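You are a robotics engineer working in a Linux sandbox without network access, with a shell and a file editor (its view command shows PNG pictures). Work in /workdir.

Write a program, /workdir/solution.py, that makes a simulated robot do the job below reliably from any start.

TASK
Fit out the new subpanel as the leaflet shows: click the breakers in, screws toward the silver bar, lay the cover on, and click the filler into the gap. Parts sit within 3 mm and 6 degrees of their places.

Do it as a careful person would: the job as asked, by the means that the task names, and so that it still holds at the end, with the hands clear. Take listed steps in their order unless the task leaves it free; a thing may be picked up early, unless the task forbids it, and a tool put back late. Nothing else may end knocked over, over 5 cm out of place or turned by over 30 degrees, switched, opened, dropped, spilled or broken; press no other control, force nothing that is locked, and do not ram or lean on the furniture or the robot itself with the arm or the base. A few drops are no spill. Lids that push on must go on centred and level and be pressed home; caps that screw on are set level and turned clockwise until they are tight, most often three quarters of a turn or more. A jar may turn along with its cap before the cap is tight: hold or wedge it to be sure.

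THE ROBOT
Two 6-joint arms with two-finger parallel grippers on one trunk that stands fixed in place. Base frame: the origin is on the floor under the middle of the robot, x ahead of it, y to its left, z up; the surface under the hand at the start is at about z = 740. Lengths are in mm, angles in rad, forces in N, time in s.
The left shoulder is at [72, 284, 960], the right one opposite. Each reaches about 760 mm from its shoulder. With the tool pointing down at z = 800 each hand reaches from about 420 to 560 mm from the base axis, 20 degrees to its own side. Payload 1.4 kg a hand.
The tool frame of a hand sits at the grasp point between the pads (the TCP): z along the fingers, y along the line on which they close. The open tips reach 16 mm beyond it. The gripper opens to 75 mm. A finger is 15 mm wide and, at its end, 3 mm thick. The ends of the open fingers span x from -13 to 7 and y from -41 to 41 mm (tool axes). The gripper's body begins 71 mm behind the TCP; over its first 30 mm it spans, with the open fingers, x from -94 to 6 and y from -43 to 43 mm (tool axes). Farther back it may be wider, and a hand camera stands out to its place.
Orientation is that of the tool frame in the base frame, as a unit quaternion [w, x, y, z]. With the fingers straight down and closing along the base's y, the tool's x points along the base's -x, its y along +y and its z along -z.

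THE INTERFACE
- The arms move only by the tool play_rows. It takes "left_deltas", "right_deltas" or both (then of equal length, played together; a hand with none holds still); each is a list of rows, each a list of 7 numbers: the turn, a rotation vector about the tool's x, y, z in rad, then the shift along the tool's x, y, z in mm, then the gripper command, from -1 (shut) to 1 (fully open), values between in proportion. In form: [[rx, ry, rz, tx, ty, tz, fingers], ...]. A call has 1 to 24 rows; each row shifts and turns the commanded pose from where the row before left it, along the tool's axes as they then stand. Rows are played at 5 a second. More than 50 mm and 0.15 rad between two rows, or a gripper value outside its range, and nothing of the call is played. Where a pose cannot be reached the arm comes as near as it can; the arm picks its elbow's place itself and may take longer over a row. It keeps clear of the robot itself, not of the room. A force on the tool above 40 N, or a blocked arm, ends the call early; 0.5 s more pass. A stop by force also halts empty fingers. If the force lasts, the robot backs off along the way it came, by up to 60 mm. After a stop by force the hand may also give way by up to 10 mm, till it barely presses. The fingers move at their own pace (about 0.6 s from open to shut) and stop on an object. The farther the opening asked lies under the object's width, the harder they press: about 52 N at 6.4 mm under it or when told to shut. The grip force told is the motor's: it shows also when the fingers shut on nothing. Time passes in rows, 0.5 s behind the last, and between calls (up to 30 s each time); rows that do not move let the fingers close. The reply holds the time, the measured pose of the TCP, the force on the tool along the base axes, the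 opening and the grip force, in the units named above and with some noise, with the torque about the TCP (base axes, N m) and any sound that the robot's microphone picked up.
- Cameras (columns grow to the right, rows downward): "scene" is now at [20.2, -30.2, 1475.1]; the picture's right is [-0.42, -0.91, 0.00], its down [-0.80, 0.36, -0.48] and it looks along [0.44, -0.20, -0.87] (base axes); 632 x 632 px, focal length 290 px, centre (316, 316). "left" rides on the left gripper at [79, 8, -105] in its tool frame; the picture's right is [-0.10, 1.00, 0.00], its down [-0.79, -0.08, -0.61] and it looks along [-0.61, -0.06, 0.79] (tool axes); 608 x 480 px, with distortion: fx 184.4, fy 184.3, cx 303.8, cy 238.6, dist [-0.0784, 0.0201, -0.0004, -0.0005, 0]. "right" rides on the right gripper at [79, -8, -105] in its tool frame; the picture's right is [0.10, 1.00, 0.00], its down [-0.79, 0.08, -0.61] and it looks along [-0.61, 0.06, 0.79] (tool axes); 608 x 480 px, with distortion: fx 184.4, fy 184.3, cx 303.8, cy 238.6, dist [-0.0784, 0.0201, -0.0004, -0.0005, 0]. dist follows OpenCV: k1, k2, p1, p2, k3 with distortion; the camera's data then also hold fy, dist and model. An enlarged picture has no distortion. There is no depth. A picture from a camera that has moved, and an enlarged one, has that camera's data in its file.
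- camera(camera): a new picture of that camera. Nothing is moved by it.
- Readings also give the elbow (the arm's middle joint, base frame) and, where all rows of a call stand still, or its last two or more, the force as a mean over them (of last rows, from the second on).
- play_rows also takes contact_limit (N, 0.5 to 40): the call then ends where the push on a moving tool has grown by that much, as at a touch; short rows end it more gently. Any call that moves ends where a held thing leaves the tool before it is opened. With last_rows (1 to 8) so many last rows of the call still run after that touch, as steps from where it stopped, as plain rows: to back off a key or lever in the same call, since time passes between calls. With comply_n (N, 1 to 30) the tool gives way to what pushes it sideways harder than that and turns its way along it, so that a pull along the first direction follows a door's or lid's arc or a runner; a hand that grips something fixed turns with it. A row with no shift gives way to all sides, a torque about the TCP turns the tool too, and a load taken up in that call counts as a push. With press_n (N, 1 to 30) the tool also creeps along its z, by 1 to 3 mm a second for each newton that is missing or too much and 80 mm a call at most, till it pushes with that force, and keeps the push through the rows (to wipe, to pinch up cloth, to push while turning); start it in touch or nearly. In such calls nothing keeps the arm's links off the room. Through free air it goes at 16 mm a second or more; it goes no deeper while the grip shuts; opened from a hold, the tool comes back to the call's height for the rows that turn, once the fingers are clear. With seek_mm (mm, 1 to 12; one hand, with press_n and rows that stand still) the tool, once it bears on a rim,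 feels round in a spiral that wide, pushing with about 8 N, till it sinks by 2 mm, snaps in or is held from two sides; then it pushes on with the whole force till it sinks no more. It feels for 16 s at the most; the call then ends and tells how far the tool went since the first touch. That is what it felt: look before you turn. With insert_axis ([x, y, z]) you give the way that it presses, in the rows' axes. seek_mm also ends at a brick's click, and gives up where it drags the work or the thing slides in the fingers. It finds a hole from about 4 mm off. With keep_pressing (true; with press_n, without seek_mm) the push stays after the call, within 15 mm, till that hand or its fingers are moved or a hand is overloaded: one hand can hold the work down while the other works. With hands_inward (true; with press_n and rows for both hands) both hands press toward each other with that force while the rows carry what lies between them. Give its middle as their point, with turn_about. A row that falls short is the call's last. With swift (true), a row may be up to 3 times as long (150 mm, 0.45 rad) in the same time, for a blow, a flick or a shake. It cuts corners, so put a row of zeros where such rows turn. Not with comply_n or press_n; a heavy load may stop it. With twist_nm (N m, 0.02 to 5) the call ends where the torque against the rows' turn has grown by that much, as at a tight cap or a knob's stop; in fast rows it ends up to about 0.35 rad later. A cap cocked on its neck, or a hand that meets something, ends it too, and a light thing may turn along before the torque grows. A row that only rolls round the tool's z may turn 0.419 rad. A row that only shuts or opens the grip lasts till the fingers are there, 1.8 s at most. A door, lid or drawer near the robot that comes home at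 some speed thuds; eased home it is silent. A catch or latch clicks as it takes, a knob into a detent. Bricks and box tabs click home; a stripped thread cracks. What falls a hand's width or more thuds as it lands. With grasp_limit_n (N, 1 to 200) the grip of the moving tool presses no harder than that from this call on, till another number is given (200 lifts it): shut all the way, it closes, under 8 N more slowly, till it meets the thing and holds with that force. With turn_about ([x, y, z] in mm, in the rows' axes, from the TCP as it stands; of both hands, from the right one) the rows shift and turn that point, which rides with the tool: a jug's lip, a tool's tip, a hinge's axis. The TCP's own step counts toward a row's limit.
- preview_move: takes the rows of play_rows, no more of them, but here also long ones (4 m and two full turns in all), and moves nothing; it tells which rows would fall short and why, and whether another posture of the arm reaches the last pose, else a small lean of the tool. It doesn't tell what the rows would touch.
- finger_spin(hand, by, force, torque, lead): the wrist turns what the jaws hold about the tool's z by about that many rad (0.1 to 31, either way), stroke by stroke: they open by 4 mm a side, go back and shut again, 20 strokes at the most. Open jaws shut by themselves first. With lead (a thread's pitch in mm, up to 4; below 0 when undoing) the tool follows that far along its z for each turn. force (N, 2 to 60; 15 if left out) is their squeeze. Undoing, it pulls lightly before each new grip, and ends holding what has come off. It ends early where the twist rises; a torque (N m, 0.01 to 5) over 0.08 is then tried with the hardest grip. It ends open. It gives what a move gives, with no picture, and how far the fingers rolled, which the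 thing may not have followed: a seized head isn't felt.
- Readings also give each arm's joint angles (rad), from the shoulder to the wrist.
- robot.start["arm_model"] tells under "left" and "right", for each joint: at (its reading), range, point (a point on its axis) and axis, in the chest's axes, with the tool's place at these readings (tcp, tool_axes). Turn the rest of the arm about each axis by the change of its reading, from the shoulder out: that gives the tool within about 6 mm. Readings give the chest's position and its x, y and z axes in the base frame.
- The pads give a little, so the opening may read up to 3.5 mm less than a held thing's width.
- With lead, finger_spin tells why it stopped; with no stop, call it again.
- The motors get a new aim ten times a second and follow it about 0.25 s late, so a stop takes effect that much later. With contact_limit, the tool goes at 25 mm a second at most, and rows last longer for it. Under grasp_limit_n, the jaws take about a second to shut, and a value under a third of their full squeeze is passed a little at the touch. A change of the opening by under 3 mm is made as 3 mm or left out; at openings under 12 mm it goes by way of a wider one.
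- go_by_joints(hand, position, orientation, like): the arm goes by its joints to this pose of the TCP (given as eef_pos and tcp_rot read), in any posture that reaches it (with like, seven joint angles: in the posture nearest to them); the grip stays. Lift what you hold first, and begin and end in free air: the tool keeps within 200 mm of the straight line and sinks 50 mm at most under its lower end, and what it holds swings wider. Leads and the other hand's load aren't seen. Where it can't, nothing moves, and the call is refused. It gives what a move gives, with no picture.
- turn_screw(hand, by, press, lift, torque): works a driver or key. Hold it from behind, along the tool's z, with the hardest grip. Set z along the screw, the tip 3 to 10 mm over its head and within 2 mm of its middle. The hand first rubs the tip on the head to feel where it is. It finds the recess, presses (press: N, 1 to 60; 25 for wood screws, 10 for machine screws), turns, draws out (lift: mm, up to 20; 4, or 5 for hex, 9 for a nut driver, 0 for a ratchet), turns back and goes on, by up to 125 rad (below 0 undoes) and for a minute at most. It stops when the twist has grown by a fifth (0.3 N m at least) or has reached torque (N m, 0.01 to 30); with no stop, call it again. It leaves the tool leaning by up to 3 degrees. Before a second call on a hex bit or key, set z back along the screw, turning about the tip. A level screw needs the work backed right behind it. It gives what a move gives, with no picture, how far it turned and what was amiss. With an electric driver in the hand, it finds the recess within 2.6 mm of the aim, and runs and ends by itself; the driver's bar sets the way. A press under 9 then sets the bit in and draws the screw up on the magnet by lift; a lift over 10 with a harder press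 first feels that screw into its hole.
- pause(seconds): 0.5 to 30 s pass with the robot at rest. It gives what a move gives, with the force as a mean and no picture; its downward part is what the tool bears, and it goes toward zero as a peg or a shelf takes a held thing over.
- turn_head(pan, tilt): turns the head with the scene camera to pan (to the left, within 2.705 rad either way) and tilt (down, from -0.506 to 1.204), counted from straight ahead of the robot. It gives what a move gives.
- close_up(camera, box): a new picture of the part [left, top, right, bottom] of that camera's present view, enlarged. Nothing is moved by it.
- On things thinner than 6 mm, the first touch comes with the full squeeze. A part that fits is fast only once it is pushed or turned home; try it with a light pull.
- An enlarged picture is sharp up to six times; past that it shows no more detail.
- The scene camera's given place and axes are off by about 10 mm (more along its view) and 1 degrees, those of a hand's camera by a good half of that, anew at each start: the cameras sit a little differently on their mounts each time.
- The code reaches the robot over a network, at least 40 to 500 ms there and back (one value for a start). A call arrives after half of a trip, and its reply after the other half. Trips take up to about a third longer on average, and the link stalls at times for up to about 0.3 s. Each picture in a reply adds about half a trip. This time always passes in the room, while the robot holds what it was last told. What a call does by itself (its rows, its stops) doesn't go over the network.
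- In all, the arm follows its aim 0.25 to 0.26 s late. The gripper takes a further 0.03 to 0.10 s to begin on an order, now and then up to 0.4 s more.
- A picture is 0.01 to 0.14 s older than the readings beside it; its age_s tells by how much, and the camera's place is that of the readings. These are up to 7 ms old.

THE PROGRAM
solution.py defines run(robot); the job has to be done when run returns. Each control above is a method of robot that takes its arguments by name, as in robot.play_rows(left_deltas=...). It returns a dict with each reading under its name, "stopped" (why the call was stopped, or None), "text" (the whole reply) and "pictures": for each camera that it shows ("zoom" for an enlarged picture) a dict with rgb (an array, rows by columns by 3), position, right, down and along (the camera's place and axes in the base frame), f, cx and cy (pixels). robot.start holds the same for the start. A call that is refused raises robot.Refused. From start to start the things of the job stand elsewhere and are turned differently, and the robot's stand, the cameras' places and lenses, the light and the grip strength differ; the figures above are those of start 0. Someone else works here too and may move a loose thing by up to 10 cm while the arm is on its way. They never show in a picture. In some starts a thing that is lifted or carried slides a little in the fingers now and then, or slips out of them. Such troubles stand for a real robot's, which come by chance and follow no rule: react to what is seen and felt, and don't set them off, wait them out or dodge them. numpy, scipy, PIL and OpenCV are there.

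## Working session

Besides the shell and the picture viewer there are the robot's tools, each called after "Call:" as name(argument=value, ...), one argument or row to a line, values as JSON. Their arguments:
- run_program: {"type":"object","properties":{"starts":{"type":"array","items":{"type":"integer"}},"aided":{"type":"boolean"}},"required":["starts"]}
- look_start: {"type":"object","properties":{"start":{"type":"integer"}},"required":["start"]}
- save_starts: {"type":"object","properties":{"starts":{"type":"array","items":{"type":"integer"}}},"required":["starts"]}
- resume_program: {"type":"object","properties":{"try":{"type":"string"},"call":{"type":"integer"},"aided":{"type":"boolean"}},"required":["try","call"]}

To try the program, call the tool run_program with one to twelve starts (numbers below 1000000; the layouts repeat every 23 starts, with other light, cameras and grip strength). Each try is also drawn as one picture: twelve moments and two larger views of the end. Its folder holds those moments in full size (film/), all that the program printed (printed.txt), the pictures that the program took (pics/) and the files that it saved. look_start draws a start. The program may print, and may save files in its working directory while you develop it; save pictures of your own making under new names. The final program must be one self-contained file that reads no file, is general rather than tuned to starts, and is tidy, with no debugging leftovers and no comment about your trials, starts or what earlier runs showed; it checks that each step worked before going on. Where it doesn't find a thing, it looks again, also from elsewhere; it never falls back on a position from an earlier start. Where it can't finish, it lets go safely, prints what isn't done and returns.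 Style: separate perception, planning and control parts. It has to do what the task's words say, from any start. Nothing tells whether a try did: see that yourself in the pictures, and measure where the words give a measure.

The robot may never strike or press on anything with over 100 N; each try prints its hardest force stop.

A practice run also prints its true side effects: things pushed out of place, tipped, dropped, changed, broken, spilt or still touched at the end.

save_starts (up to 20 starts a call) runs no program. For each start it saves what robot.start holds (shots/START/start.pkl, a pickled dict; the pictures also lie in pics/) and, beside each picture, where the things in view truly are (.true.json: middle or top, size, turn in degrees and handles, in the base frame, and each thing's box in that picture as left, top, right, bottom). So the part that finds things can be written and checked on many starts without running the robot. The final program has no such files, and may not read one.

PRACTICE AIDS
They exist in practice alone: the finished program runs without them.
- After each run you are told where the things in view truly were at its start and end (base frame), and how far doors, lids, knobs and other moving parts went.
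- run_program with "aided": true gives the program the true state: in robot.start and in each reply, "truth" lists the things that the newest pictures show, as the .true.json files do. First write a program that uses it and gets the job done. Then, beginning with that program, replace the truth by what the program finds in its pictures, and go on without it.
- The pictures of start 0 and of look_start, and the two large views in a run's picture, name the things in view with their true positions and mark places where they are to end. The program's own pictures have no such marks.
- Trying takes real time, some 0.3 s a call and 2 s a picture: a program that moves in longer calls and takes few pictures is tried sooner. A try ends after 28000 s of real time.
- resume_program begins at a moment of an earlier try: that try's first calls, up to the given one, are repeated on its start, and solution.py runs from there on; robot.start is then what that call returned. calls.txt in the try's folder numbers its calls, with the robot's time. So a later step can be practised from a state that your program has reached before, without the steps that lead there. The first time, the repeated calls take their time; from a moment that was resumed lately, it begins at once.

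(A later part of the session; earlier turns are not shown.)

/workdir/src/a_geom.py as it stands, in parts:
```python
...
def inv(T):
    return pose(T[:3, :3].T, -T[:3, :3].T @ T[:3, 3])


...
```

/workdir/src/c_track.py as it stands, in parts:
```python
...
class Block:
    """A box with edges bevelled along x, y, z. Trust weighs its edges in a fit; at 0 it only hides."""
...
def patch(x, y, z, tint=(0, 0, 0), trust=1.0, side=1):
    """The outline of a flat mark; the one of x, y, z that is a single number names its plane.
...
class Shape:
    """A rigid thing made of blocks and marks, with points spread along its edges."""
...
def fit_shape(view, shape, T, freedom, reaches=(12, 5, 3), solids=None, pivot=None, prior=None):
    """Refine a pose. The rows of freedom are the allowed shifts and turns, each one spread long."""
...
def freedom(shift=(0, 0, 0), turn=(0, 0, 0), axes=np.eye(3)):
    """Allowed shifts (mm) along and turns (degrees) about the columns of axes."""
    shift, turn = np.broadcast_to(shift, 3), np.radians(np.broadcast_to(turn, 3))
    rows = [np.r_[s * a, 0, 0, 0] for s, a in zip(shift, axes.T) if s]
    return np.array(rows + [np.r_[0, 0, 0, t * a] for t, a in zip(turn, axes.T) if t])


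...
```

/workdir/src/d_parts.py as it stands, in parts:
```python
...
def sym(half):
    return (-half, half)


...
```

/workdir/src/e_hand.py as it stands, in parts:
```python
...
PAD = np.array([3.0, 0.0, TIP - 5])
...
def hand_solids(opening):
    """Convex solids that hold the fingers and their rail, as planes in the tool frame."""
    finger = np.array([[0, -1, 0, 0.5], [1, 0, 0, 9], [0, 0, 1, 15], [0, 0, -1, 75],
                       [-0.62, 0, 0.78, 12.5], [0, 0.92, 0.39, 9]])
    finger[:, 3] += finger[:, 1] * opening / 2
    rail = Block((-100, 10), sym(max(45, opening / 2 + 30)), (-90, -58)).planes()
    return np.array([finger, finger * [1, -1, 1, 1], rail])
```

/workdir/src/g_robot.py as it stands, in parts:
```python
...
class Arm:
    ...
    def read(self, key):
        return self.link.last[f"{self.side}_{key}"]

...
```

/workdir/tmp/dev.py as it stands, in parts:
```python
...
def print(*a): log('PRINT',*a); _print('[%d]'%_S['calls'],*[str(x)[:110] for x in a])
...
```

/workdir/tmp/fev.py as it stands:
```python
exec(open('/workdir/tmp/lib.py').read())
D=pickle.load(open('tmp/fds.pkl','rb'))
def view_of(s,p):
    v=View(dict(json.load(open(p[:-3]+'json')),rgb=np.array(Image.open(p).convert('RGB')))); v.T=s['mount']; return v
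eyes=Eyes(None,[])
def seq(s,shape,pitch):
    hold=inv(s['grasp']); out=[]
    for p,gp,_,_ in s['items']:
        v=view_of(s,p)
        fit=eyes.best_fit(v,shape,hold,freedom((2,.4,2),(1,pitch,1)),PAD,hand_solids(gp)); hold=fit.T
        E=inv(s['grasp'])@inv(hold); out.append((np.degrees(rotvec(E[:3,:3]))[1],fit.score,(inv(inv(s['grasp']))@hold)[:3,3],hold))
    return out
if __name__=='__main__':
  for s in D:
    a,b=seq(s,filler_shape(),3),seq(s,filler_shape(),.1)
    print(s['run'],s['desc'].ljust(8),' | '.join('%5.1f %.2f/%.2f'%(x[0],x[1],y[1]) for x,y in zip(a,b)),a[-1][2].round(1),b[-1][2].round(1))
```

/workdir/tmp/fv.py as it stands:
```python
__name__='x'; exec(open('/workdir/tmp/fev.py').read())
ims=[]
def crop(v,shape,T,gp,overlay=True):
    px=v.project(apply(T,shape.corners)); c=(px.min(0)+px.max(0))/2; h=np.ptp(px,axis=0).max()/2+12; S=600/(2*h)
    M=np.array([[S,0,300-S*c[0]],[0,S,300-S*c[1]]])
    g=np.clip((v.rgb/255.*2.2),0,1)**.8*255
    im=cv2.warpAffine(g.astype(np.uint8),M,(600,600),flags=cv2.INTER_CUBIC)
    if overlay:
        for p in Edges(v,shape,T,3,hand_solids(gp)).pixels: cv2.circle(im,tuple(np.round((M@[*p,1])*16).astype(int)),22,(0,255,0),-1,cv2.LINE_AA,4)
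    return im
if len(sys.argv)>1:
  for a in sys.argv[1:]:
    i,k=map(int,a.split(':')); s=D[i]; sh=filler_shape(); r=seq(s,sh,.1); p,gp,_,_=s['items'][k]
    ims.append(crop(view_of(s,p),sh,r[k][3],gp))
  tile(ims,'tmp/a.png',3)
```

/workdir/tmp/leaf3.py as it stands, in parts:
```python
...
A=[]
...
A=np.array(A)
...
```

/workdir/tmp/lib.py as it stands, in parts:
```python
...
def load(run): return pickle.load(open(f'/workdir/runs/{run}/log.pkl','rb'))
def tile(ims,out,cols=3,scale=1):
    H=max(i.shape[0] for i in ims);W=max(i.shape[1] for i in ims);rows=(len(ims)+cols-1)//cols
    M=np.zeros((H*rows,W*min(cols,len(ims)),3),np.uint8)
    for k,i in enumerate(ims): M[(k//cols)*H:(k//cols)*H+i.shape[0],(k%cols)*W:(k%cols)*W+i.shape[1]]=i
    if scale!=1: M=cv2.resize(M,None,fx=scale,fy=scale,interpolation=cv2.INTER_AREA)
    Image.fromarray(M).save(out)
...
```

View /workdir/tmp/a.png

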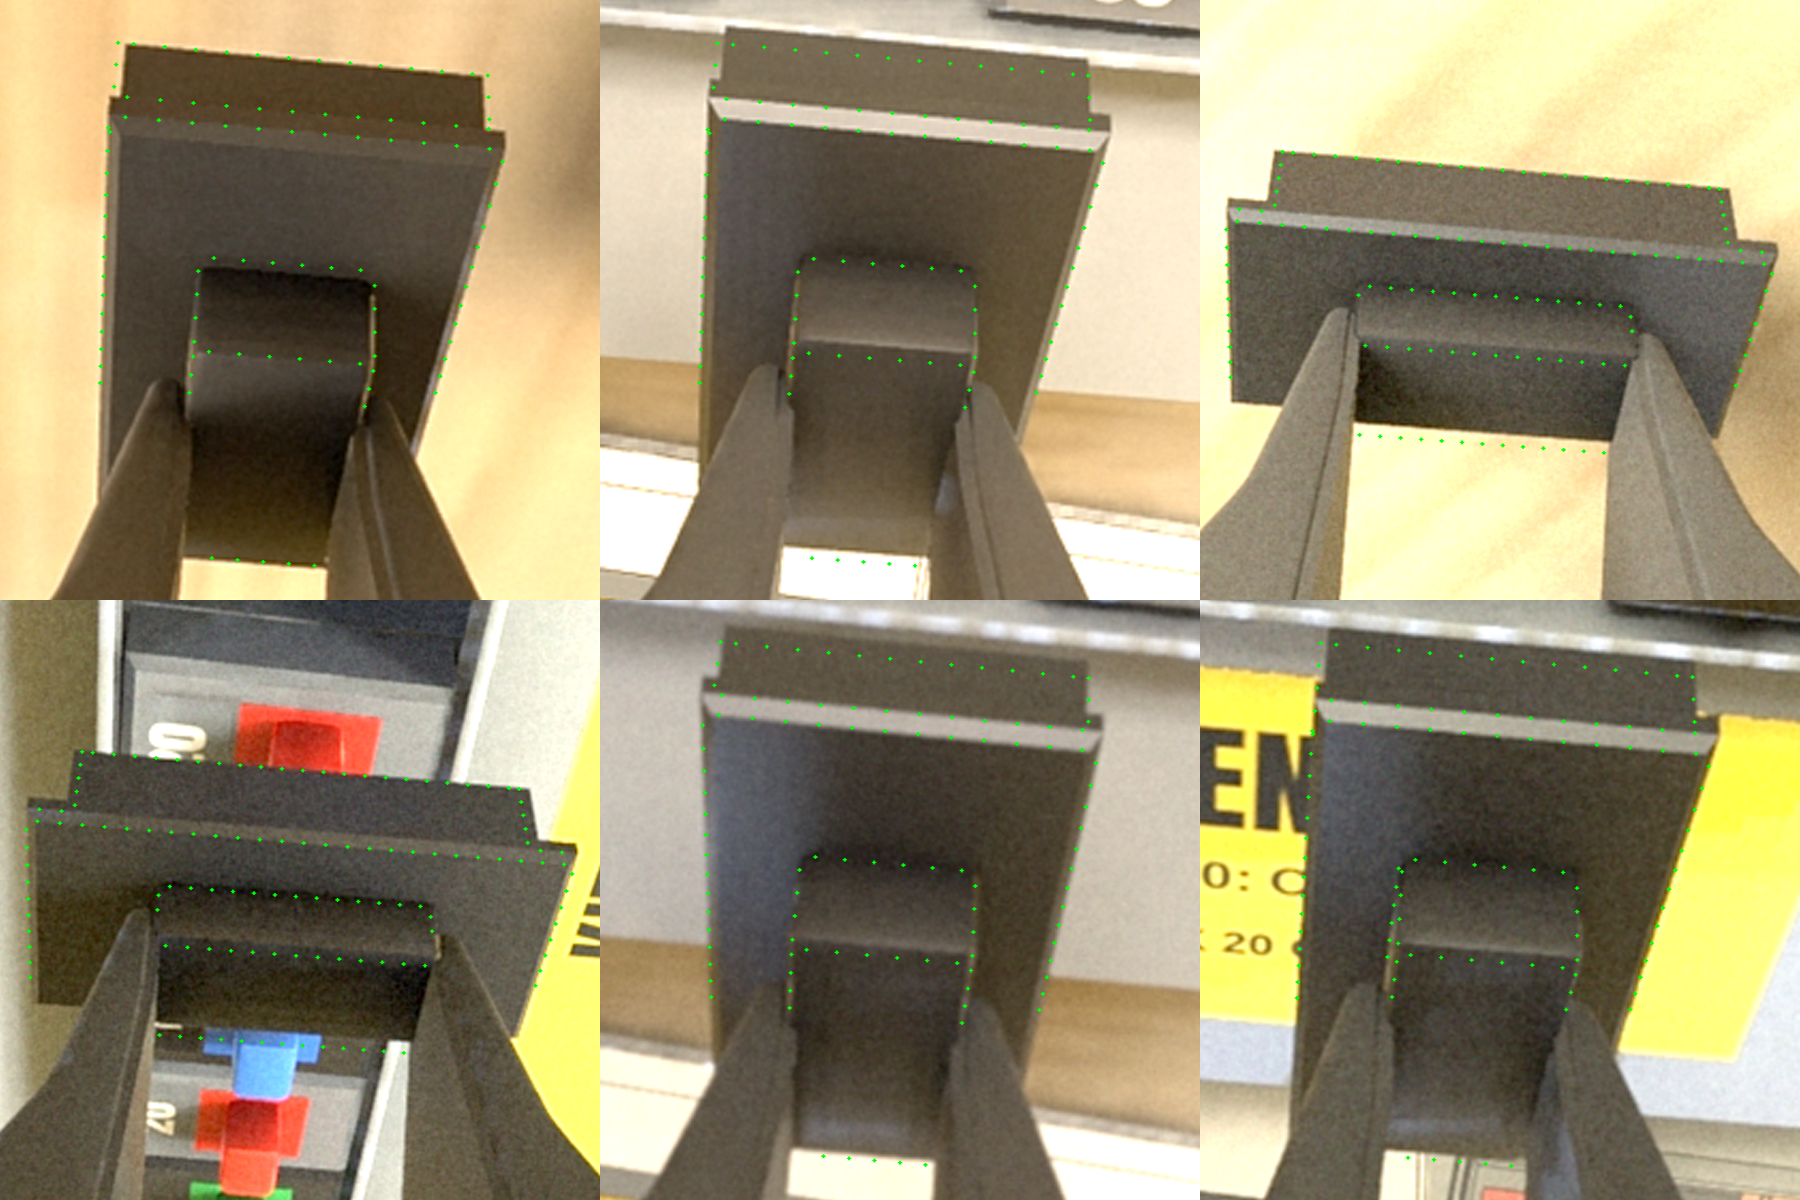

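```bash
cd /workdir && sed -n 55,278p src/c_track.py; python - <<'E'
import json,glob
for f in glob.glob('shots/0/pics/*scene*.true.json')[:1]:
    t=json.load(open(f)); t=t['things'] if isinstance(t,dict) else t
    print([x for x in t if 'filler' in x['name']])
E
```

```text
class Block:
    """A box with edges bevelled along x, y, z. Trust weighs its edges in a fit; at 0 it only hides."""

    def __init__(self, x, y, z, bevel=0.0, trust=1.0, frame=None):
        self.low, self.high = np.array([x, y, z], float).T
        self.bevel, self.trust = np.broadcast_to(bevel, 3), trust
        self.frame = np.eye(4) if frame is None else frame
        self.middle = apply(self.frame, (self.low + self.high) / 2)
        self.half = (self.high - self.low) / 2
        self.axes = self.frame[:3, :3]

    def moved(self, T):
        return Block(*np.stack([self.low, self.high], 1), self.bevel, self.trust, T @ self.frame)

    def depth(self, points):
        """Signed distance of points from the box."""
        d = np.abs((points - self.middle) @ self.axes) - self.half
        return np.linalg.norm(np.maximum(d, 0), axis=-1) + np.minimum(d.max(-1), 0)

    def planes(self):
        normals = np.concatenate([self.axes.T, -self.axes.T])
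        return np.column_stack([normals, normals @ self.middle + np.tile(self.half, 2)])

    def corners(self):
        signs = np.array([[a, b, c] for a in (-1, 1) for b in (-1, 1) for c in (-1, 1)])
        return self.middle + (signs * self.half) @ self.axes.T

    def skin(self, step, inset):
        """Points spread over the faces, and the normal at each."""
        points, normals = [], []
        for k, sign in itertools.product(range(3), (1, -1)):
            lines = [np.linspace(inset - h, h - inset, 2 + int(2 * h / step)) for h in self.half]
            lines[k] = [sign * self.half[k]]
            points.append(np.stack(np.meshgrid(*lines), -1).reshape(-1, 3) @ self.axes.T + self.middle)
            normals.append(np.tile(sign * self.axes[:, k], (len(points[-1]), 1)))
        return np.concatenate(points), np.concatenate(normals)


def patch(x, y, z, tint=(0, 0, 0), trust=1.0, side=1):
    """The outline of a flat mark; the one of x, y, z that is a single number names its plane.

    The tint tells in which colours the mark outshines its ground, where that is known.
    """
    spans = [np.broadcast_to(np.array(v, float), 2) for v in (x, y, z)]
    flat = int(np.argmin([abs(s[1] - s[0]) for s in spans]))
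    a, b = [(flat + 1) % 3, (flat + 2) % 3][::side]
    corners = np.zeros((4, 3))
    corners[:, flat] = spans[flat][0]
    corners[:, a], corners[:, b] = spans[a][[0, 1, 1, 0]], spans[b][[0, 0, 1, 1]]
    return [(corners[k], corners[(k + 1) % 4], side * np.eye(3)[flat], trust, unit(tint)) for k in range(4)]


class Shape:
    """A rigid thing made of blocks and marks, with points spread along its edges."""

    def __init__(self, blocks, marks=(), spacing=4.0):
        self.blocks, self.marks, self.spacing = blocks, list(marks), spacing
        self.solids = np.array([b.planes() for b in blocks])
        self.corners = np.concatenate([b.corners() for b in blocks])
        self.middle = (self.corners.min(0) + self.corners.max(0)) / 2
        self.size = np.linalg.norm(np.ptp(self.corners, axis=0))
        rows = []
        for block in blocks:
            if block.trust:
                rows += [row + (np.zeros(3),) for row in self.block_edges(block)]
        for start, end, normal, trust, tint in marks:
            rows += [(p, unit(end - start), normal, normal, 0, trust, tint) for p in self.spread(start, end)]
        self.plain = blocks[0].skin(0.3 * np.median(blocks[0].half), 0.5 * blocks[0].half.min())
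        self.points, self.tangents, self.face_a, self.face_b, self.bevel, self.trust, self.tints = (
            np.array(column, float) for column in zip(*rows))

    def joined(self, other, T):
        """This shape with another fixed to it at pose T."""
        marks = [(*apply(T, [a, b]), T[:3, :3] @ normal, *rest) for a, b, normal, *rest in other.marks]
        return Shape(self.blocks + [b.moved(T) for b in other.blocks], self.marks + marks, self.spacing)

    def spread(self, start, end):
        count = max(1, round(np.linalg.norm(end - start) / self.spacing))
        return start + np.outer((np.arange(count) + 0.5) / count, end - start)

    def depth(self, points):
        return np.min([b.depth(points) for b in self.blocks], 0)

    def block_edges(self, block):
        rows = []
        for k in range(3):
            i, j = (k + 1) % 3, (k + 2) % 3
            along = block.axes[:, k]
            if block.half[k] < 2:
                continue
            for a in (block.axes[:, i], -block.axes[:, i]):
                for b in (block.axes[:, j], -block.axes[:, j]):
                    middle = block.middle + a * block.half[i] + b * block.half[j]
                    points = self.spread(middle - along * block.half[k], middle + along * block.half[k])
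                    beside_a, beside_b, beyond = (self.depth(points + 0.2 * d) < 0 for d in (a - b, b - a, a + b))
                    for p, sa, sb, sc in zip(points, beside_a, beside_b, beyond):
                        if not (sa or sb or sc):
                            rows.append((p, along, a, b, block.bevel[k], block.trust))
                        elif sc and sa != sb:
                            face = a if sb else b
                            rows.append((p + 0.05 * (face - (b if sb else a)), along, face, face, 0, 0.3 * block.trust))
        return rows

    def edges_seen(self, eye, solids=None):
        """Indices, places and weights of the edge points that an eye in the shape's frame sees."""
        toward = unit(eye - self.points)
        a, b = np.sum(toward * self.face_a, 1), np.sum(toward * self.face_b, 1)
        front = np.maximum(a, b) > 0.03
        both = np.minimum(a, b) > 0.03
        share = np.where(both, 0.5, ((a > b) == (a + b > 0)).astype(float))[:, None]
        points = self.points - self.bevel[:, None] * (share * self.face_a + (1 - share) * self.face_b)
        index = np.flatnonzero(front)
        starts = (self.points + 0.15 * (self.face_a + self.face_b))[index]
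        hidden = blocked(starts, eye, self.solids)
        if solids is not None and len(solids):
            hidden |= blocked(starts, eye, solids)
        index = index[~hidden]
        weights = self.trust * np.where(both & (self.bevel > 0), 0.5, 1.0)
        return index, points[index], weights[index]


def mismatch(shape, A, B):
    """How far a shape's corners at one pose lie from the nearest of them at another, at the most."""
    return np.linalg.norm(apply(A, shape.corners)[:, None] - apply(B, shape.corners), axis=-1).min(1).max()


def moved_solids(solids, T, grow=0.0):
    normals = solids[..., :3] @ T[:3, :3].T
    return np.concatenate([normals, (solids[..., 3] + normals @ T[:3, 3] + grow)[..., None]], -1)


def hindrance(points, eye, solids):
    """How far (0 to 1) along the line from each point to the eye the last of the convex solids ends."""
    normals, offsets = solids[..., :3].astype(np.float32), solids[..., 3].astype(np.float32)
    out_start = np.einsum("skd,pd->psk", normals, points.astype(np.float32), optimize=True) - offsets
    out_eye = normals @ eye.astype(np.float32) - offsets
    change = out_start - out_eye
    t = out_start / np.where(np.abs(change) < 1e-6, 1e-6, change)
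    enter = np.maximum(np.where(change > -1e-6, t, 0).max(-1), 0)
    leave = np.minimum(np.where(change <= -1e-6, t, 1).min(-1), 1)
    return np.where(enter < leave, leave, 0).max(-1)


def blocked(points, eye, solids):
    return hindrance(points, eye, solids) > 0


def outline_mask(size, pixels):
    """Which pixels of a picture lie within the outline of some."""
    outline = cv2.convexHull(np.round(pixels).astype(np.int32))
    return cv2.fillConvexPoly(np.zeros(size, np.uint8), outline, 1) > 0


def blurred(image, width):
    return cv2.GaussianBlur(image, (0, 0), width)


def face_pixels(view, shape, T, skin, solids):
    """The pixels of those points on a shape's faces that are seen."""
    points, normals = skin
    eye = apply(inv(T), view.T[:3, 3])
    points = (points + 0.2 * normals)[np.sum(normals * unit(eye - points), 1) > 0.15]
    seen = ~blocked(points, eye, shape.solids)
    if solids is not None and len(solids):
        seen &= ~blocked(apply(T, points), view.T[:3, 3], solids)
    pixels = view.project(apply(T, points[seen]))
    return pixels[view.inside(pixels)]


def saturate(contrast):
    return contrast ** 2 / (contrast ** 2 + 0.14 ** 2)


class Edges:
    """The visible edge points of a shape at one pose, and the picture's edges across each."""

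    def __init__(self, view, shape, T, reach, solids=None):
        self.view = view
        to_shape = inv(T)
        others = None if solids is None or not len(solids) else moved_solids(solids, to_shape)
        index, points, weights = shape.edges_seen(apply(to_shape, view.T[:3, 3]), others)
        local = inv(view.T) @ T
        here = apply(local, points)
        pixels = view.pixels(here)
        along = view.pixels(apply(local, points + 0.5 * shape.tangents[index])) - pixels
        length = 2 * shape.spacing * np.linalg.norm(along, axis=1)
        keep = (here[:, 2] > 25) & view.inside(pixels) & (length > 0.8)
        self.tints, self.points, self.pixels = shape.tints[index[keep]], points[keep], pixels[keep]
        self.weights = weights[keep] * np.minimum(length[keep] / 4, 1)
        self.along, self.length = unit(along[keep]), length[keep]
        self.across = self.along[:, ::-1] * [-1, 1]
        self.reach = reach

    def search(self, choices=4):
        """Offsets (px) and strengths (0 to 1) of the strongest edges across each point."""
        steps = np.arange(-self.reach - 2, self.reach + 3, dtype=float)
        spread = np.linspace(-0.5, 0.5, 5) * np.clip(self.length, 3, 12)[:, None]
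        grid = (self.pixels[:, None, None] + steps[:, None, None] * self.across[:, None, None]
                + spread[:, None, :, None] * self.along[:, None, None])
        profile = np.sort(self.view.sample(self.view.tone, grid), 2)[:, :, 1:-1].mean(2)
        slope = self.contrast(profile[:, :-2] - profile[:, 2:])
        left, middle, right = slope[:, :-2], slope[:, 1:-1], slope[:, 2:]
        peaks = np.where((middle > left) & (middle >= right), middle, 0)
        shift = 0.5 * (left - right) / np.minimum(left - 2 * middle + right, -1e-6)
        best = np.argsort(-peaks, 1)[:, :choices]
        offsets = np.take_along_axis(steps[2:-2] + np.clip(shift, -0.5, 0.5), best, 1)
        peaks = np.take_along_axis(peaks, best, 1)
        return offsets, saturate(peaks)

    def contrast(self, steps):
        """How much each point's steps in tone look like the edge expected there."""
        tinted = np.maximum(np.einsum("psc,pc->ps", steps, self.tints), 0)
        return np.where(self.tints.any(1)[:, None], tinted, np.linalg.norm(steps, axis=-1))

    def ratings(self, poses):
        """The share of these points that lie on an edge of the picture, for each of some poses nearby."""
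        pixels = np.stack([self.view.project(apply(T, self.points)) for T in poses], 1)
        side = lambda k: self.view.sample(self.view.tone, pixels + k * self.across[:, None])
        strength = saturate(self.contrast(side(-1) - side(1))) * self.view.inside(pixels)
        return self.weights @ strength / max(self.weights.sum(), 1e-9)

    def offsets(self, T):
        return np.sum((self.view.project(apply(T, self.points)) - self.pixels) * self.across, 1)

[{'name': 'filler plate', 'centre': [483.0, -796.0, 750.0], 'size': [25.0, 50.0, 20.0], 'yaw': -177.0, 'tilt': 0, 'foot_top_z': [740.0, 760.0], 'box': [459, 229, 476, 240]}]
```

```bash
cd /workdir && cat > tmp/fo.py <<'E'
__name__='x'; exec(open('/workdir/tmp/fev.py').read())
def model(p):
    return Shape([Block(sym(p['px']), sym(p['py']), (p['z0'], 10), bevel=(p['pb'], p['pb'], 0), trust=0.6),
                  Block(sym(p['fx']), sym(p['fy']), (10, p['v'])),
                  Block(sym(p['fx']-p['c']), sym(p['fy']-p['c']), (p['v'], p['t']), trust=0),
                  Block(sym(p['hx']), sym(p['hy']), (p['t'], p['top']), bevel=p['hb'], trust=0.5)],
                 patch(sym(p['fx']-p['c']), sym(p['fy']-p['c']), p['t']+.05,trust=.6), spacing=2.0)
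P=dict(px=12.4,py=20.9,z0=0,pb=1,fx=12.5,fy=25,v=11.1,c=.9,t=12,hx=6,hy=12.8,top=20,hb=.3)
items=[]
for s in D:
    r=seq(s,model(P),.3)
    for (p,gp,_,_),x in zip(s['items'],r):
        v=view_of(s,p); items.append([v,hand_solids(gp),inv(s['grasp']),x[3]])
def total(p,keep=False):
    sh=model(p); t=0
    for it in items:
        v,so,prior,T=it
        f=fit_shape(v,sh,T,freedom((3,1,3),(.6,.6,.6)),(4,3),so,PAD,prior); t+=f.score
        if keep: it[3]=f.T
    return t/len(items)
best=total(P,True); print(best,flush=True)
for step in (.4,.25,.15):
    for k in P:
        for sg in (1,-1):
            moved=False
            while True:
                Q=dict(P); Q[k]=round(Q[k]+sg*step,2)
                if Q['pb']<0 or Q['hb']<0 or Q['v']>=Q['t'] or Q['c']<0: break
                t=total(Q)
                if t<=best+.0005: break
                best,P,moved=total(Q,True),Q,True
            if moved: break
    print(best,P,flush=True)
E
time python tmp/fo.py
```

```text
0.6425203745258331
0.6639930262716979 {'px': 12.0, 'py': 21.3, 'z0': 0, 'pb': 1, 'fx': 12.5, 'fy': 25.4, 'v': 11.1, 'c': 0.9, 't': 12, 'hx': 6, 'hy': 12.8, 'top': 19.6, 'hb': 0.3}
0.673520761686968 {'px': 12.0, 'py': 21.55, 'z0': 0, 'pb': 1, 'fx': 12.5, 'fy': 25.4, 'v': 11.1, 'c': 0.9, 't': 12, 'hx': 6, 'hy': 12.8, 'top': 19.6, 'hb': 0.3}
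0.6835449730665175 {'px': 12.0, 'py': 21.7, 'z0': 0, 'pb': 1.15, 'fx': 12.5, 'fy': 25.4, 'v': 11.1, 'c': 0.75, 't': 12.15, 'hx': 6, 'hy': 12.95, 'top': 19.6, 'hb': 0.3}
real	0m37.442s
user	0m37.281s
sys	0m0.316s
```

```bash
cd /workdir && cat > tmp/fv2.py <<'E'
import sys; A=sys.argv[1:]; sys.argv=sys.argv[:1]
exec(open('/workdir/tmp/fv.py').read())
src=open('/workdir/tmp/fo.py').read(); exec(src[src.index('def model'):src.index('P=dict')])
P={'px': 12.0, 'py': 21.7, 'z0': 0, 'pb': 1.15, 'fx': 12.5, 'fy': 25.4, 'v': 11.1, 'c': 0.75, 't': 12.15, 'hx': 6, 'hy': 12.95, 'top': 19.6, 'hb': 0.3}
P.update(eval('dict(%s)'%A[0]))
for a in A[1:]:
    i,k=map(int,a.split(':')); s=D[i]; sh=model(P); r=seq(s,sh,.1); p,gp,_,_=s['items'][k]
    ims.append(crop(view_of(s,p),sh,r[k][3],gp))
tile(ims,'tmp/a.png',3)
E
python tmp/fv2.py '' 17:1 9:0 0:1 11:0 2:1 15:0
```

```text
(no output)
```

View /workdir/tmp/a.png

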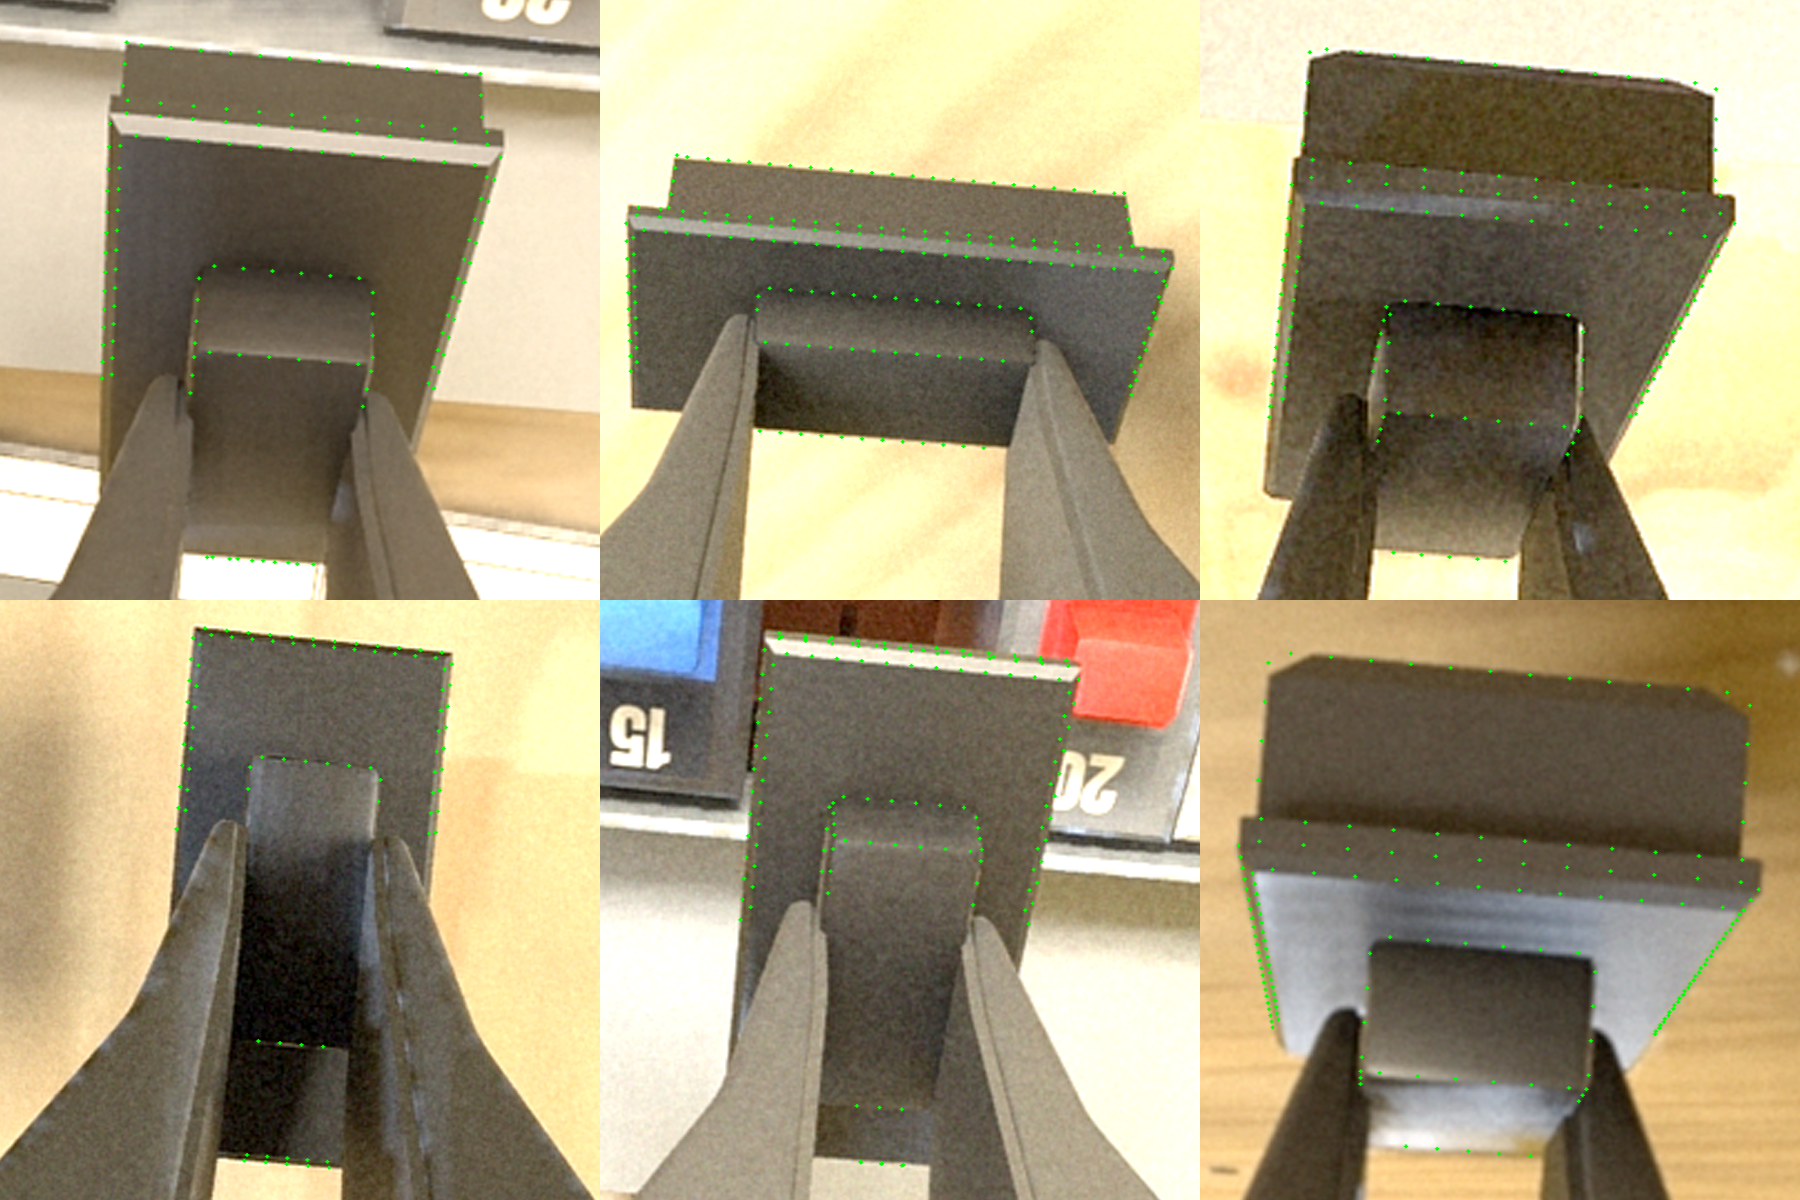

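```bash
cd /workdir && sed -i "s/^P=dict(.*/P=dict(px=12.1,py=22,z0=0,pb=2,fx=12.5,fy=25,v=11.2,c=.8,t=12,hx=6,hy=13,top=20,hb=.8); P.update(eval('dict(%s)'%(sys.argv[1:] or [''])[0]))/; s/for step in (.4,.25,.15)/for step in (.3,.2,.1,.2,.1)/" tmp/fo.py && cat >> tmp/fo.py <<'E'
for s in D:
    a,b=seq(s,model(P),3),seq(s,model(P),.1)
    print(s['run'],s['desc'].ljust(8),' | '.join('%5.1f %.2f/%.2f'%(x[0],x[1],y[1]) for x,y in zip(a,b)),a[-1][2].round(1),b[-1][2].round(1))
E
(python tmp/fo.py > tmp/o1.txt &  python tmp/fo.py 'fy=25.3,fx=12.4,v=11.1,c=1,t=12.1,pb=1.6,hb=.4,top=19.8' > tmp/o2.txt; wait); cat tmp/o1.txt tmp/o2.txt
```

```text
0.6537588748195826
0.6831685810389424 {'px': 12.4, 'py': 22, 'z0': 0, 'pb': 2, 'fx': 12.5, 'fy': 25.3, 'v': 11.2, 'c': 0.8, 't': 12.3, 'hx': 6, 'hy': 13, 'top': 20, 'hb': 0.5}
0.7035299030869352 {'px': 12.4, 'py': 22, 'z0': -0.2, 'pb': 2, 'fx': 12.5, 'fy': 25.5, 'v': 11.4, 'c': 0.8, 't': 12.3, 'hx': 6, 'hy': 13, 'top': 19.8, 'hb': 0.3}
0.70423227767358 {'px': 12.4, 'py': 22, 'z0': -0.3, 'pb': 2, 'fx': 12.5, 'fy': 25.5, 'v': 11.4, 'c': 0.8, 't': 12.3, 'hx': 6, 'hy': 13, 'top': 19.8, 'hb': 0.3}
0.70423227767358 {'px': 12.4, 'py': 22, 'z0': -0.3, 'pb': 2, 'fx': 12.5, 'fy': 25.5, 'v': 11.4, 'c': 0.8, 't': 12.3, 'hx': 6, 'hy': 13, 'top': 19.8, 'hb': 0.3}
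0.70423227767358 {'px': 12.4, 'py': 22, 'z0': -0.3, 'pb': 2, 'fx': 12.5, 'fy': 25.5, 'v': 11.4, 'c': 0.8, 't': 12.3, 'hx': 6, 'hy': 13, 'top': 19.8, 'hb': 0.3}
054_start23 N-35/46   -0.6 0.77/0.76 |  -0.5 0.74/0.74 |  -0.2 0.76/0.76 |  -0.6 0.74/0.73 [-0.1 -0.5 -0.1] [-0.1 -0.1 -0. ]
054_start27 N+45/49    0.3 0.69/0.69 |  -0.1 0.75/0.75 [ 0.3  2.6 -0.3] [ 0.3  2.5 -0.3]
054_start27 N+0/76    -1.1 0.70/0.67 |  -1.4 0.77/0.73 |  -1.8 0.68/0.64 |  -1.6 0.69/0.65 [-0.1 -0.8 -0.5] [-0.2 -0.1 -1.4]
054_start28 N+45/49    0.3 0.69/0.69 |   0.4 0.69/0.69 [0.1 2.9 0. ] [ 0.2  3.2 -0. ]
054_start28 N+0/78    -0.3 0.80/0.79 |  -0.4 0.69/0.69 |  -0.5 0.68/0.69 |  -0.6 0.72/0.72 [ 0.1 -0.8 -0.5] [ 0.1 -1.1 -0.8]
054_start30 N+12/56    2.0 0.70/0.64 |   2.0 0.76/0.70 [ 0.8  0.1 -1.9] [ 0.3  0.1 -1.7]
054_start30 N+24/50   -0.2 0.72/0.72 |  -0.3 0.67/0.67 |  -0.7 0.64/0.62 |  -0.7 0.63/0.63 [ 0.2  1.3 -1.1] [ 0.1  0.9 -1.1]
054_start33 N-35/45   -0.2 0.85/0.85 |  -0.4 0.85/0.85 |  -0.4 0.84/0.84 |  -0.7 0.78/0.78 [ 1.8  0.3 -1.2] [ 2.1  0.3 -1.2]
054_start34 N+35/45   -0.0 0.73/0.73 |  -0.2 0.78/0.78 |   0.1 0.80/0.80 |  -0.1 0.76/0.76 [-1.4  0.  -2.1] [-1.5  0.  -2.1]
054_start49 N+12/54    1.4 0.78/0.74 |   1.8 0.76/0.71 |   1.2 0.71/0.70 |   1.3 0.71/0.69 [-1.8 -0.1 -1.8] [-1.6 -0.  -2. ]
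056_start29 N-35/46    0.4 0.69/0.68 |  -0.7 0.71/0.68 |  -0.6 0.72/0.72 |   0.3 0.68/0.67 [-0.2 -3.2 -0.4] [-0.2 -3.4 -0.4]
065_start16 N+35/77   -0.6 0.84/0.83 |  -0.1 0.80/0.79 [-0.2  0.9 -2.7] [-0.2  0.9 -2.8]
065_start16 N-12/60   -0.1 0.70/0.70 |  -0.2 0.69/0.68 |  -0.2 0.68/0.68 |  -0.9 0.62/0.61 [ 0.3 -0.7  0.8] [-0.   0.8 -0.7]
065_start17 N-24/51   -0.0 0.68/0.68 |  -0.2 0.66/0.65 |   0.0 0.58/0.58 |  -0.2 0.68/0.68 |  -0.3 0.59/0.60 |  -0.6 0.56/0.55 [ 0.2 -3.   0.2] [ 0.2 -2.  -0.5]
065_start19 N-12/60   -0.2 0.74/0.74 |  -0.1 0.75/0.75 |  -0.1 0.69/0.69 |  -0.2 0.73/0.73 [-0.2  1.3 -1.1] [-0.2  1.5 -1.3]
065_start5 N+45/49   -0.3 0.66/0.66 |  -0.4 0.64/0.62 [-0.1  1.5  0.1] [-0.   1.2  0.2]
065_start5 N+0/78    -0.1 0.70/0.70 |  -0.3 0.61/0.62 |  -0.8 0.66/0.65 |   2.3 0.69/0.62 [-0.1  0.9  0.5] [-0.  -0.8 -0.6]
069_start40 N-24/51   -0.3 0.75/0.74 |  -0.4 0.77/0.77 |  -0.6 0.65/0.65 |  -0.3 0.68/0.68 [ 0.1  0.5 -0.8] [ 0.1  0.7 -0.9]
070_start52 N+45/49   -0.7 0.68/0.66 |  -0.8 0.68/0.66 [ 0.1  1.1 -0.6] [ 0.1  0.6 -0.4]
070_start52 N-12/60   -0.2 0.67/0.68 |  -0.2 0.68/0.67 |  -0.2 0.68/0.67 |  -0.3 0.68/0.67 [-0.4 -0.7 -1.4] [-0.4 -0.4 -1.6]
0.6428877065002201
0.6955420073174994 {'px': 12.4, 'py': 21.7, 'z0': 0, 'pb': 1.6, 'fx': 12.4, 'fy': 25.3, 'v': 11.4, 'c': 0.7, 't': 12.4, 'hx': 6, 'hy': 13, 'top': 19.8, 'hb': 0.4}
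0.6955420073174994 {'px': 12.4, 'py': 21.7, 'z0': 0, 'pb': 1.6, 'fx': 12.4, 'fy': 25.3, 'v': 11.4, 'c': 0.7, 't': 12.4, 'hx': 6, 'hy': 13, 'top': 19.8, 'hb': 0.4}
0.6992176844999095 {'px': 12.3, 'py': 21.7, 'z0': 0, 'pb': 1.6, 'fx': 12.4, 'fy': 25.3, 'v': 11.4, 'c': 0.7, 't': 12.4, 'hx': 6, 'hy': 13, 'top': 19.8, 'hb': 0.4}
0.6992176844999095 {'px': 12.3, 'py': 21.7, 'z0': 0, 'pb': 1.6, 'fx': 12.4, 'fy': 25.3, 'v': 11.4, 'c': 0.7, 't': 12.4, 'hx': 6, 'hy': 13, 'top': 19.8, 'hb': 0.4}
0.6992176844999095 {'px': 12.3, 'py': 21.7, 'z0': 0, 'pb': 1.6, 'fx': 12.4, 'fy': 25.3, 'v': 11.4, 'c': 0.7, 't': 12.4, 'hx': 6, 'hy': 13, 'top': 19.8, 'hb': 0.4}
054_start23 N-35/46   -0.7 0.78/0.76 |  -0.6 0.76/0.75 |  -0.2 0.77/0.77 |  -0.6 0.73/0.72 [-0.  -1.3  0.2] [ 0.  -0.9  0.2]
054_start27 N+45/49    0.2 0.69/0.69 |  -0.2 0.74/0.74 [ 0.2  3.6 -0.1] [ 0.2  3.5 -0.1]
054_start27 N+0/76    -1.2 0.73/0.68 |  -1.6 0.76/0.73 |  -2.0 0.69/0.64 |  -2.0 0.70/0.64 [ 0.  -1.6  0.8] [-0.1 -0.7 -0.4]
054_start28 N+45/49    0.2 0.70/0.70 |   0.3 0.70/0.70 [0.1 4.  0.2] [0.1 4.1 0.1]
054_start28 N+0/78    -0.4 0.79/0.78 |  -0.5 0.68/0.68 |  -0.4 0.68/0.68 |  -0.7 0.70/0.70 [ 0.1 -0.3  0.3] [ 0.1 -0.5 -0. ]
054_start30 N+12/56    1.9 0.72/0.66 |   1.9 0.75/0.71 [ 0.5  0.1 -1. ] [-0.1 -0.1 -0.6]
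054_start30 N+24/50    0.0 0.72/0.71 |  -0.3 0.67/0.68 |  -0.6 0.64/0.63 |  -0.5 0.63/0.63 [ 0.   1.7 -0.7] [ 0.   1.4 -0.8]
054_start33 N-35/45   -0.3 0.84/0.84 |  -0.5 0.83/0.82 |  -0.5 0.84/0.84 |  -0.8 0.78/0.78 [ 0.5  0.1 -0.7] [ 0.9  0.1 -0.7]
054_start34 N+35/45   -0.2 0.73/0.74 |  -0.3 0.78/0.78 |   0.0 0.82/0.82 |  -0.2 0.77/0.77 [-0.3  0.1 -1.6] [-0.4  0.1 -1.6]
054_start49 N+12/54    1.9 0.78/0.73 |   2.4 0.75/0.69 |   1.7 0.70/0.68 |   1.7 0.70/0.67 [-1.3 -0.1 -1. ] [-0.9 -0.  -1.2]
056_start29 N-35/46    0.3 0.71/0.70 |  -0.8 0.71/0.68 |  -0.6 0.73/0.73 |   0.3 0.69/0.69 [-0.1 -3.9 -0.1] [-0.1 -4.  -0.1]
065_start16 N+35/77   -0.9 0.80/0.78 |  -0.7 0.75/0.76 [-0.2  0.8 -1.7] [-0.2  0.9 -1.6]
065_start16 N-12/60   -0.3 0.69/0.68 |  -0.5 0.67/0.66 |  -0.7 0.67/0.66 |  -1.3 0.60/0.59 [ 0.3 -1.5  1.5] [-0.   0.2 -0.1]
065_start17 N-24/51   -0.1 0.65/0.65 |  -0.3 0.65/0.64 |  -0.1 0.59/0.59 |  -0.3 0.68/0.67 |  -0.4 0.61/0.61 |  -0.6 0.56/0.55 [ 0.3 -3.8  0.7] [ 0.3 -2.8  0.1]
065_start19 N-12/60   -0.4 0.73/0.71 |  -0.4 0.73/0.71 |  -0.4 0.68/0.67 |  -0.7 0.73/0.71 [-0.1  0.5 -0.4] [-0.2  0.9 -0.7]
065_start5 N+45/49   -0.4 0.65/0.65 |  -0.7 0.63/0.62 [-0.1  2.6  0.2] [-0.1  2.2  0.3]
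065_start5 N+0/78    -0.1 0.69/0.69 |  -0.2 0.60/0.60 |  -0.9 0.65/0.63 |   2.1 0.68/0.62 [-0.1  1.6  1.4] [-0.  -0.3  0.1]
069_start40 N-24/51   -0.3 0.73/0.72 |  -0.4 0.76/0.75 |  -0.5 0.66/0.65 |  -0.3 0.69/0.69 [ 0.1 -0.1 -0.5] [ 0.1  0.2 -0.6]
070_start52 N+45/49   -0.8 0.67/0.65 |  -1.0 0.67/0.64 [ 0.   2.1 -0.4] [-0.   1.1 -0.3]
070_start52 N-12/60   -0.4 0.68/0.67 |  -0.5 0.67/0.67 |  -0.7 0.69/0.68 |  -0.7 0.68/0.67 [-0.2 -1.7 -0.6] [-0.3 -1.2 -0.8]
```

```bash
cd /workdir && sed -n 1,96p src/j_route.py; grep -n "filler\|Filler" src/*.py | grep -v "^src/o_job\|^src/m_site\|^src/j_route"
```

```text
# ======================================================================================
# Planning: grasps, and routes of a part from grasp to grasp by way of the table
# ======================================================================================

BACK_OFF = 35.0


class Grasp:
    """The tool's pose in a part's frame, closing across a block of it."""

    def __init__(self, block, axis, approach, flip, anchor, retreat, others, spare=16.0, margin=1.2):
        closing = np.eye(3)[axis] * (-1 if flip else 1)
        R = np.column_stack([np.cross(closing, approach), closing, approach])
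        self.T, self.width = pose(R, anchor - R @ PAD), 2 * block.half[axis]
        self.opening, self.narrowest = min(self.width + spare, OPEN), self.width - 4.5
        spheres = np.concatenate([hand_spheres(self.width), hand_spheres(self.opening)])
        for _ in range(6):
            room = min((b.depth(apply(self.T, spheres[:, :3])) - spheres[:, 3]).min() for b in others)
            self.T = shifted(self.T, retreat * max(margin - room, 0))
        lines = [[m] if k == axis else np.arange(m - h + 0.5, m + h, 1.0)
                 for k, (m, h) in enumerate(zip(block.middle, block.half))]
        points = np.stack(np.meshgrid(*lines), -1).reshape(-1, 3)
        x, _, z = apply(inv(self.T), points).T
        covered = points[(z < TIP - 1) & (x < 8) & (x > finger_back(z))]
        self.area = np.count_nonzero((z < TIP - 1) & (z > -12) & (x < 8) & (x > finger_back(z)))
        self.footprint = (covered.min(0) + covered.max(0)) / 2 if len(covered) else anchor
        self.penalty, self.sight, self.makeshift = 0.0, SIGHT_LINE, False

    def guarded(self, opening):
        """The spheres that must stay free: the hand's, and its camera's line of sight."""
        return np.concatenate([guarded(opening), self.sight])


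def leaning_grasps(block, axis, leans, height, others, spare=16.0, depth=0.0):
    """Grasps across a block from above, leaning about the line on which the fingers close."""
    sideways = np.eye(3)[1 - axis]
    grasps = []
    for flip, lean in itertools.product((False, True), np.radians(sorted({*leans, *np.negative(leans)}))):
        anchor = np.r_[block.middle[:2], height] + sideways * np.sin(lean) * depth
        grasps.append(Grasp(block, axis, -np.sin(lean) * sideways - np.cos(lean) * EZ, flip, anchor, EZ, others, spare))
    return grasps


def grasps_round(block, axis, others, inset):
    """Grasps across a block from all sides, at its corners and between them."""
    across = np.delete(np.eye(3), axis, 0)
    grasps = []
    for corner in itertools.product((-1, 0, 1), repeat=2):
        outward = np.array(corner) @ across
        for angle, flip in itertools.product(np.radians(range(0, 360, 18)), (False, True)):
            approach = np.array([np.cos(angle), np.sin(angle)]) @ across
            if approach @ unit(outward) < -0.65:
                anchor = block.middle + outward * np.maximum(block.half - inset, 0)
                grasps.append(Grasp(block, axis, approach, flip, anchor, -approach, others, 13.0))
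                grasps[-1].penalty = 0.3
    return grasps


def firm(grasps, least, ample):
    for grasp in grasps:
        grasp.penalty += 0.35 * max(0, ample - grasp.area) / (ample - least)
    return [g for g in grasps if g.area >= least]


def breaker_grasps(shape):
    body, nose, toggle = shape.blocks
    grasps = leaning_grasps(nose, 1, (0, 12, 24, 35), 56, [body, toggle])
    for grasp in grasps:
        grasp.T = shifted(grasp.T, -grasp.footprint[0] * EX)
    grasps += leaning_grasps(nose, 1, (45, 52, 58, 66, 78, 90), 56, [body, toggle], depth=nose.half[0] - 15.5)
    for flip, side, end, lean in itertools.product((False, True), (1, -1), (1, -1), (0, 20, 35, 48)):
        approach = rot_z(side * end * lean) @ (-side * EX)
        anchor = np.array([side * (body.half[0] - 13), end * 27, 26])
        grasps.append(Grasp(body, 2, approach, flip, anchor, end * EY, [nose, toggle], margin=3.0))
        grasps[-1].penalty = 0.2
    return firm(grasps, 95, 130)


def odd_breaker_grasps(shape):
    body, nose, toggle = shape.blocks
    return firm(grasps_round(body, 0, [toggle], 10) + grasps_round(body, 2, [nose, toggle], 9)[::3], 110, 200)


def cover_grasps(shape):
    """By the collar round its window. Off its middle the cover slowly sags, so that is only for rescuing it."""
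    corners = np.concatenate([b.corners() for b in shape.blocks[4:]])
    collar, grasps = Block(*np.stack([corners.min(0), corners.max(0)], 1)), []
    for offset in (0, -25, 25, -50, 50):
        for grasp in leaning_grasps(collar, 1, (0, 12, 24, 33), collar.low[2] + 4, shape.blocks[:4]):
            grasp.T, grasp.sight = shifted(grasp.T, offset * EX), SIGHT_LINE[:4]
            grasp.makeshift, grasp.penalty = offset != 0, np.sqrt(abs(offset))
            grasps.append(grasp)
    return firm(grasps, 90, 130)


def filler_grasps(shape):
src/a_geom.py:1:"""Fits out a subpanel as its leaflet shows: the breakers first, then the cover, then the filler.
src/d_parts.py:85:def filler_shape():
src/e2_colour.py:50:         "ground fault": (0.05, 0.0, 0.2), "filler": (0.0, 0.0, -0.3)}
src/e2_colour.py:76:    return plan if misfits.min(1).max() < 0.3 and [*plan.values()].count("filler") == 1 else None
src/f_belief.py:82:class Filler(Thing):
src/k_survey.py:183:    def find_filler(self, filler):
src/k_survey.py:185:        for score, T, shape in self.small_fits([filler.shape], FILLER_RESTS, 60):
src/k_survey.py:193:        self.adopt(filler, best[1])
src/k_survey.py:194:        return [filler] if best[0] < self.GOOD or best[1][2, 2] < 0.9 else []
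src/k_survey.py:197:        """Find some breakers and the filler. Gives those that were found but are in doubt."""
src/k_survey.py:201:            if thing.kind == "filler":
src/k_survey.py:202:                doubtful += self.find_filler(thing)
src/n_skills.py:280:            if pressed and part is self.site.filler:
```

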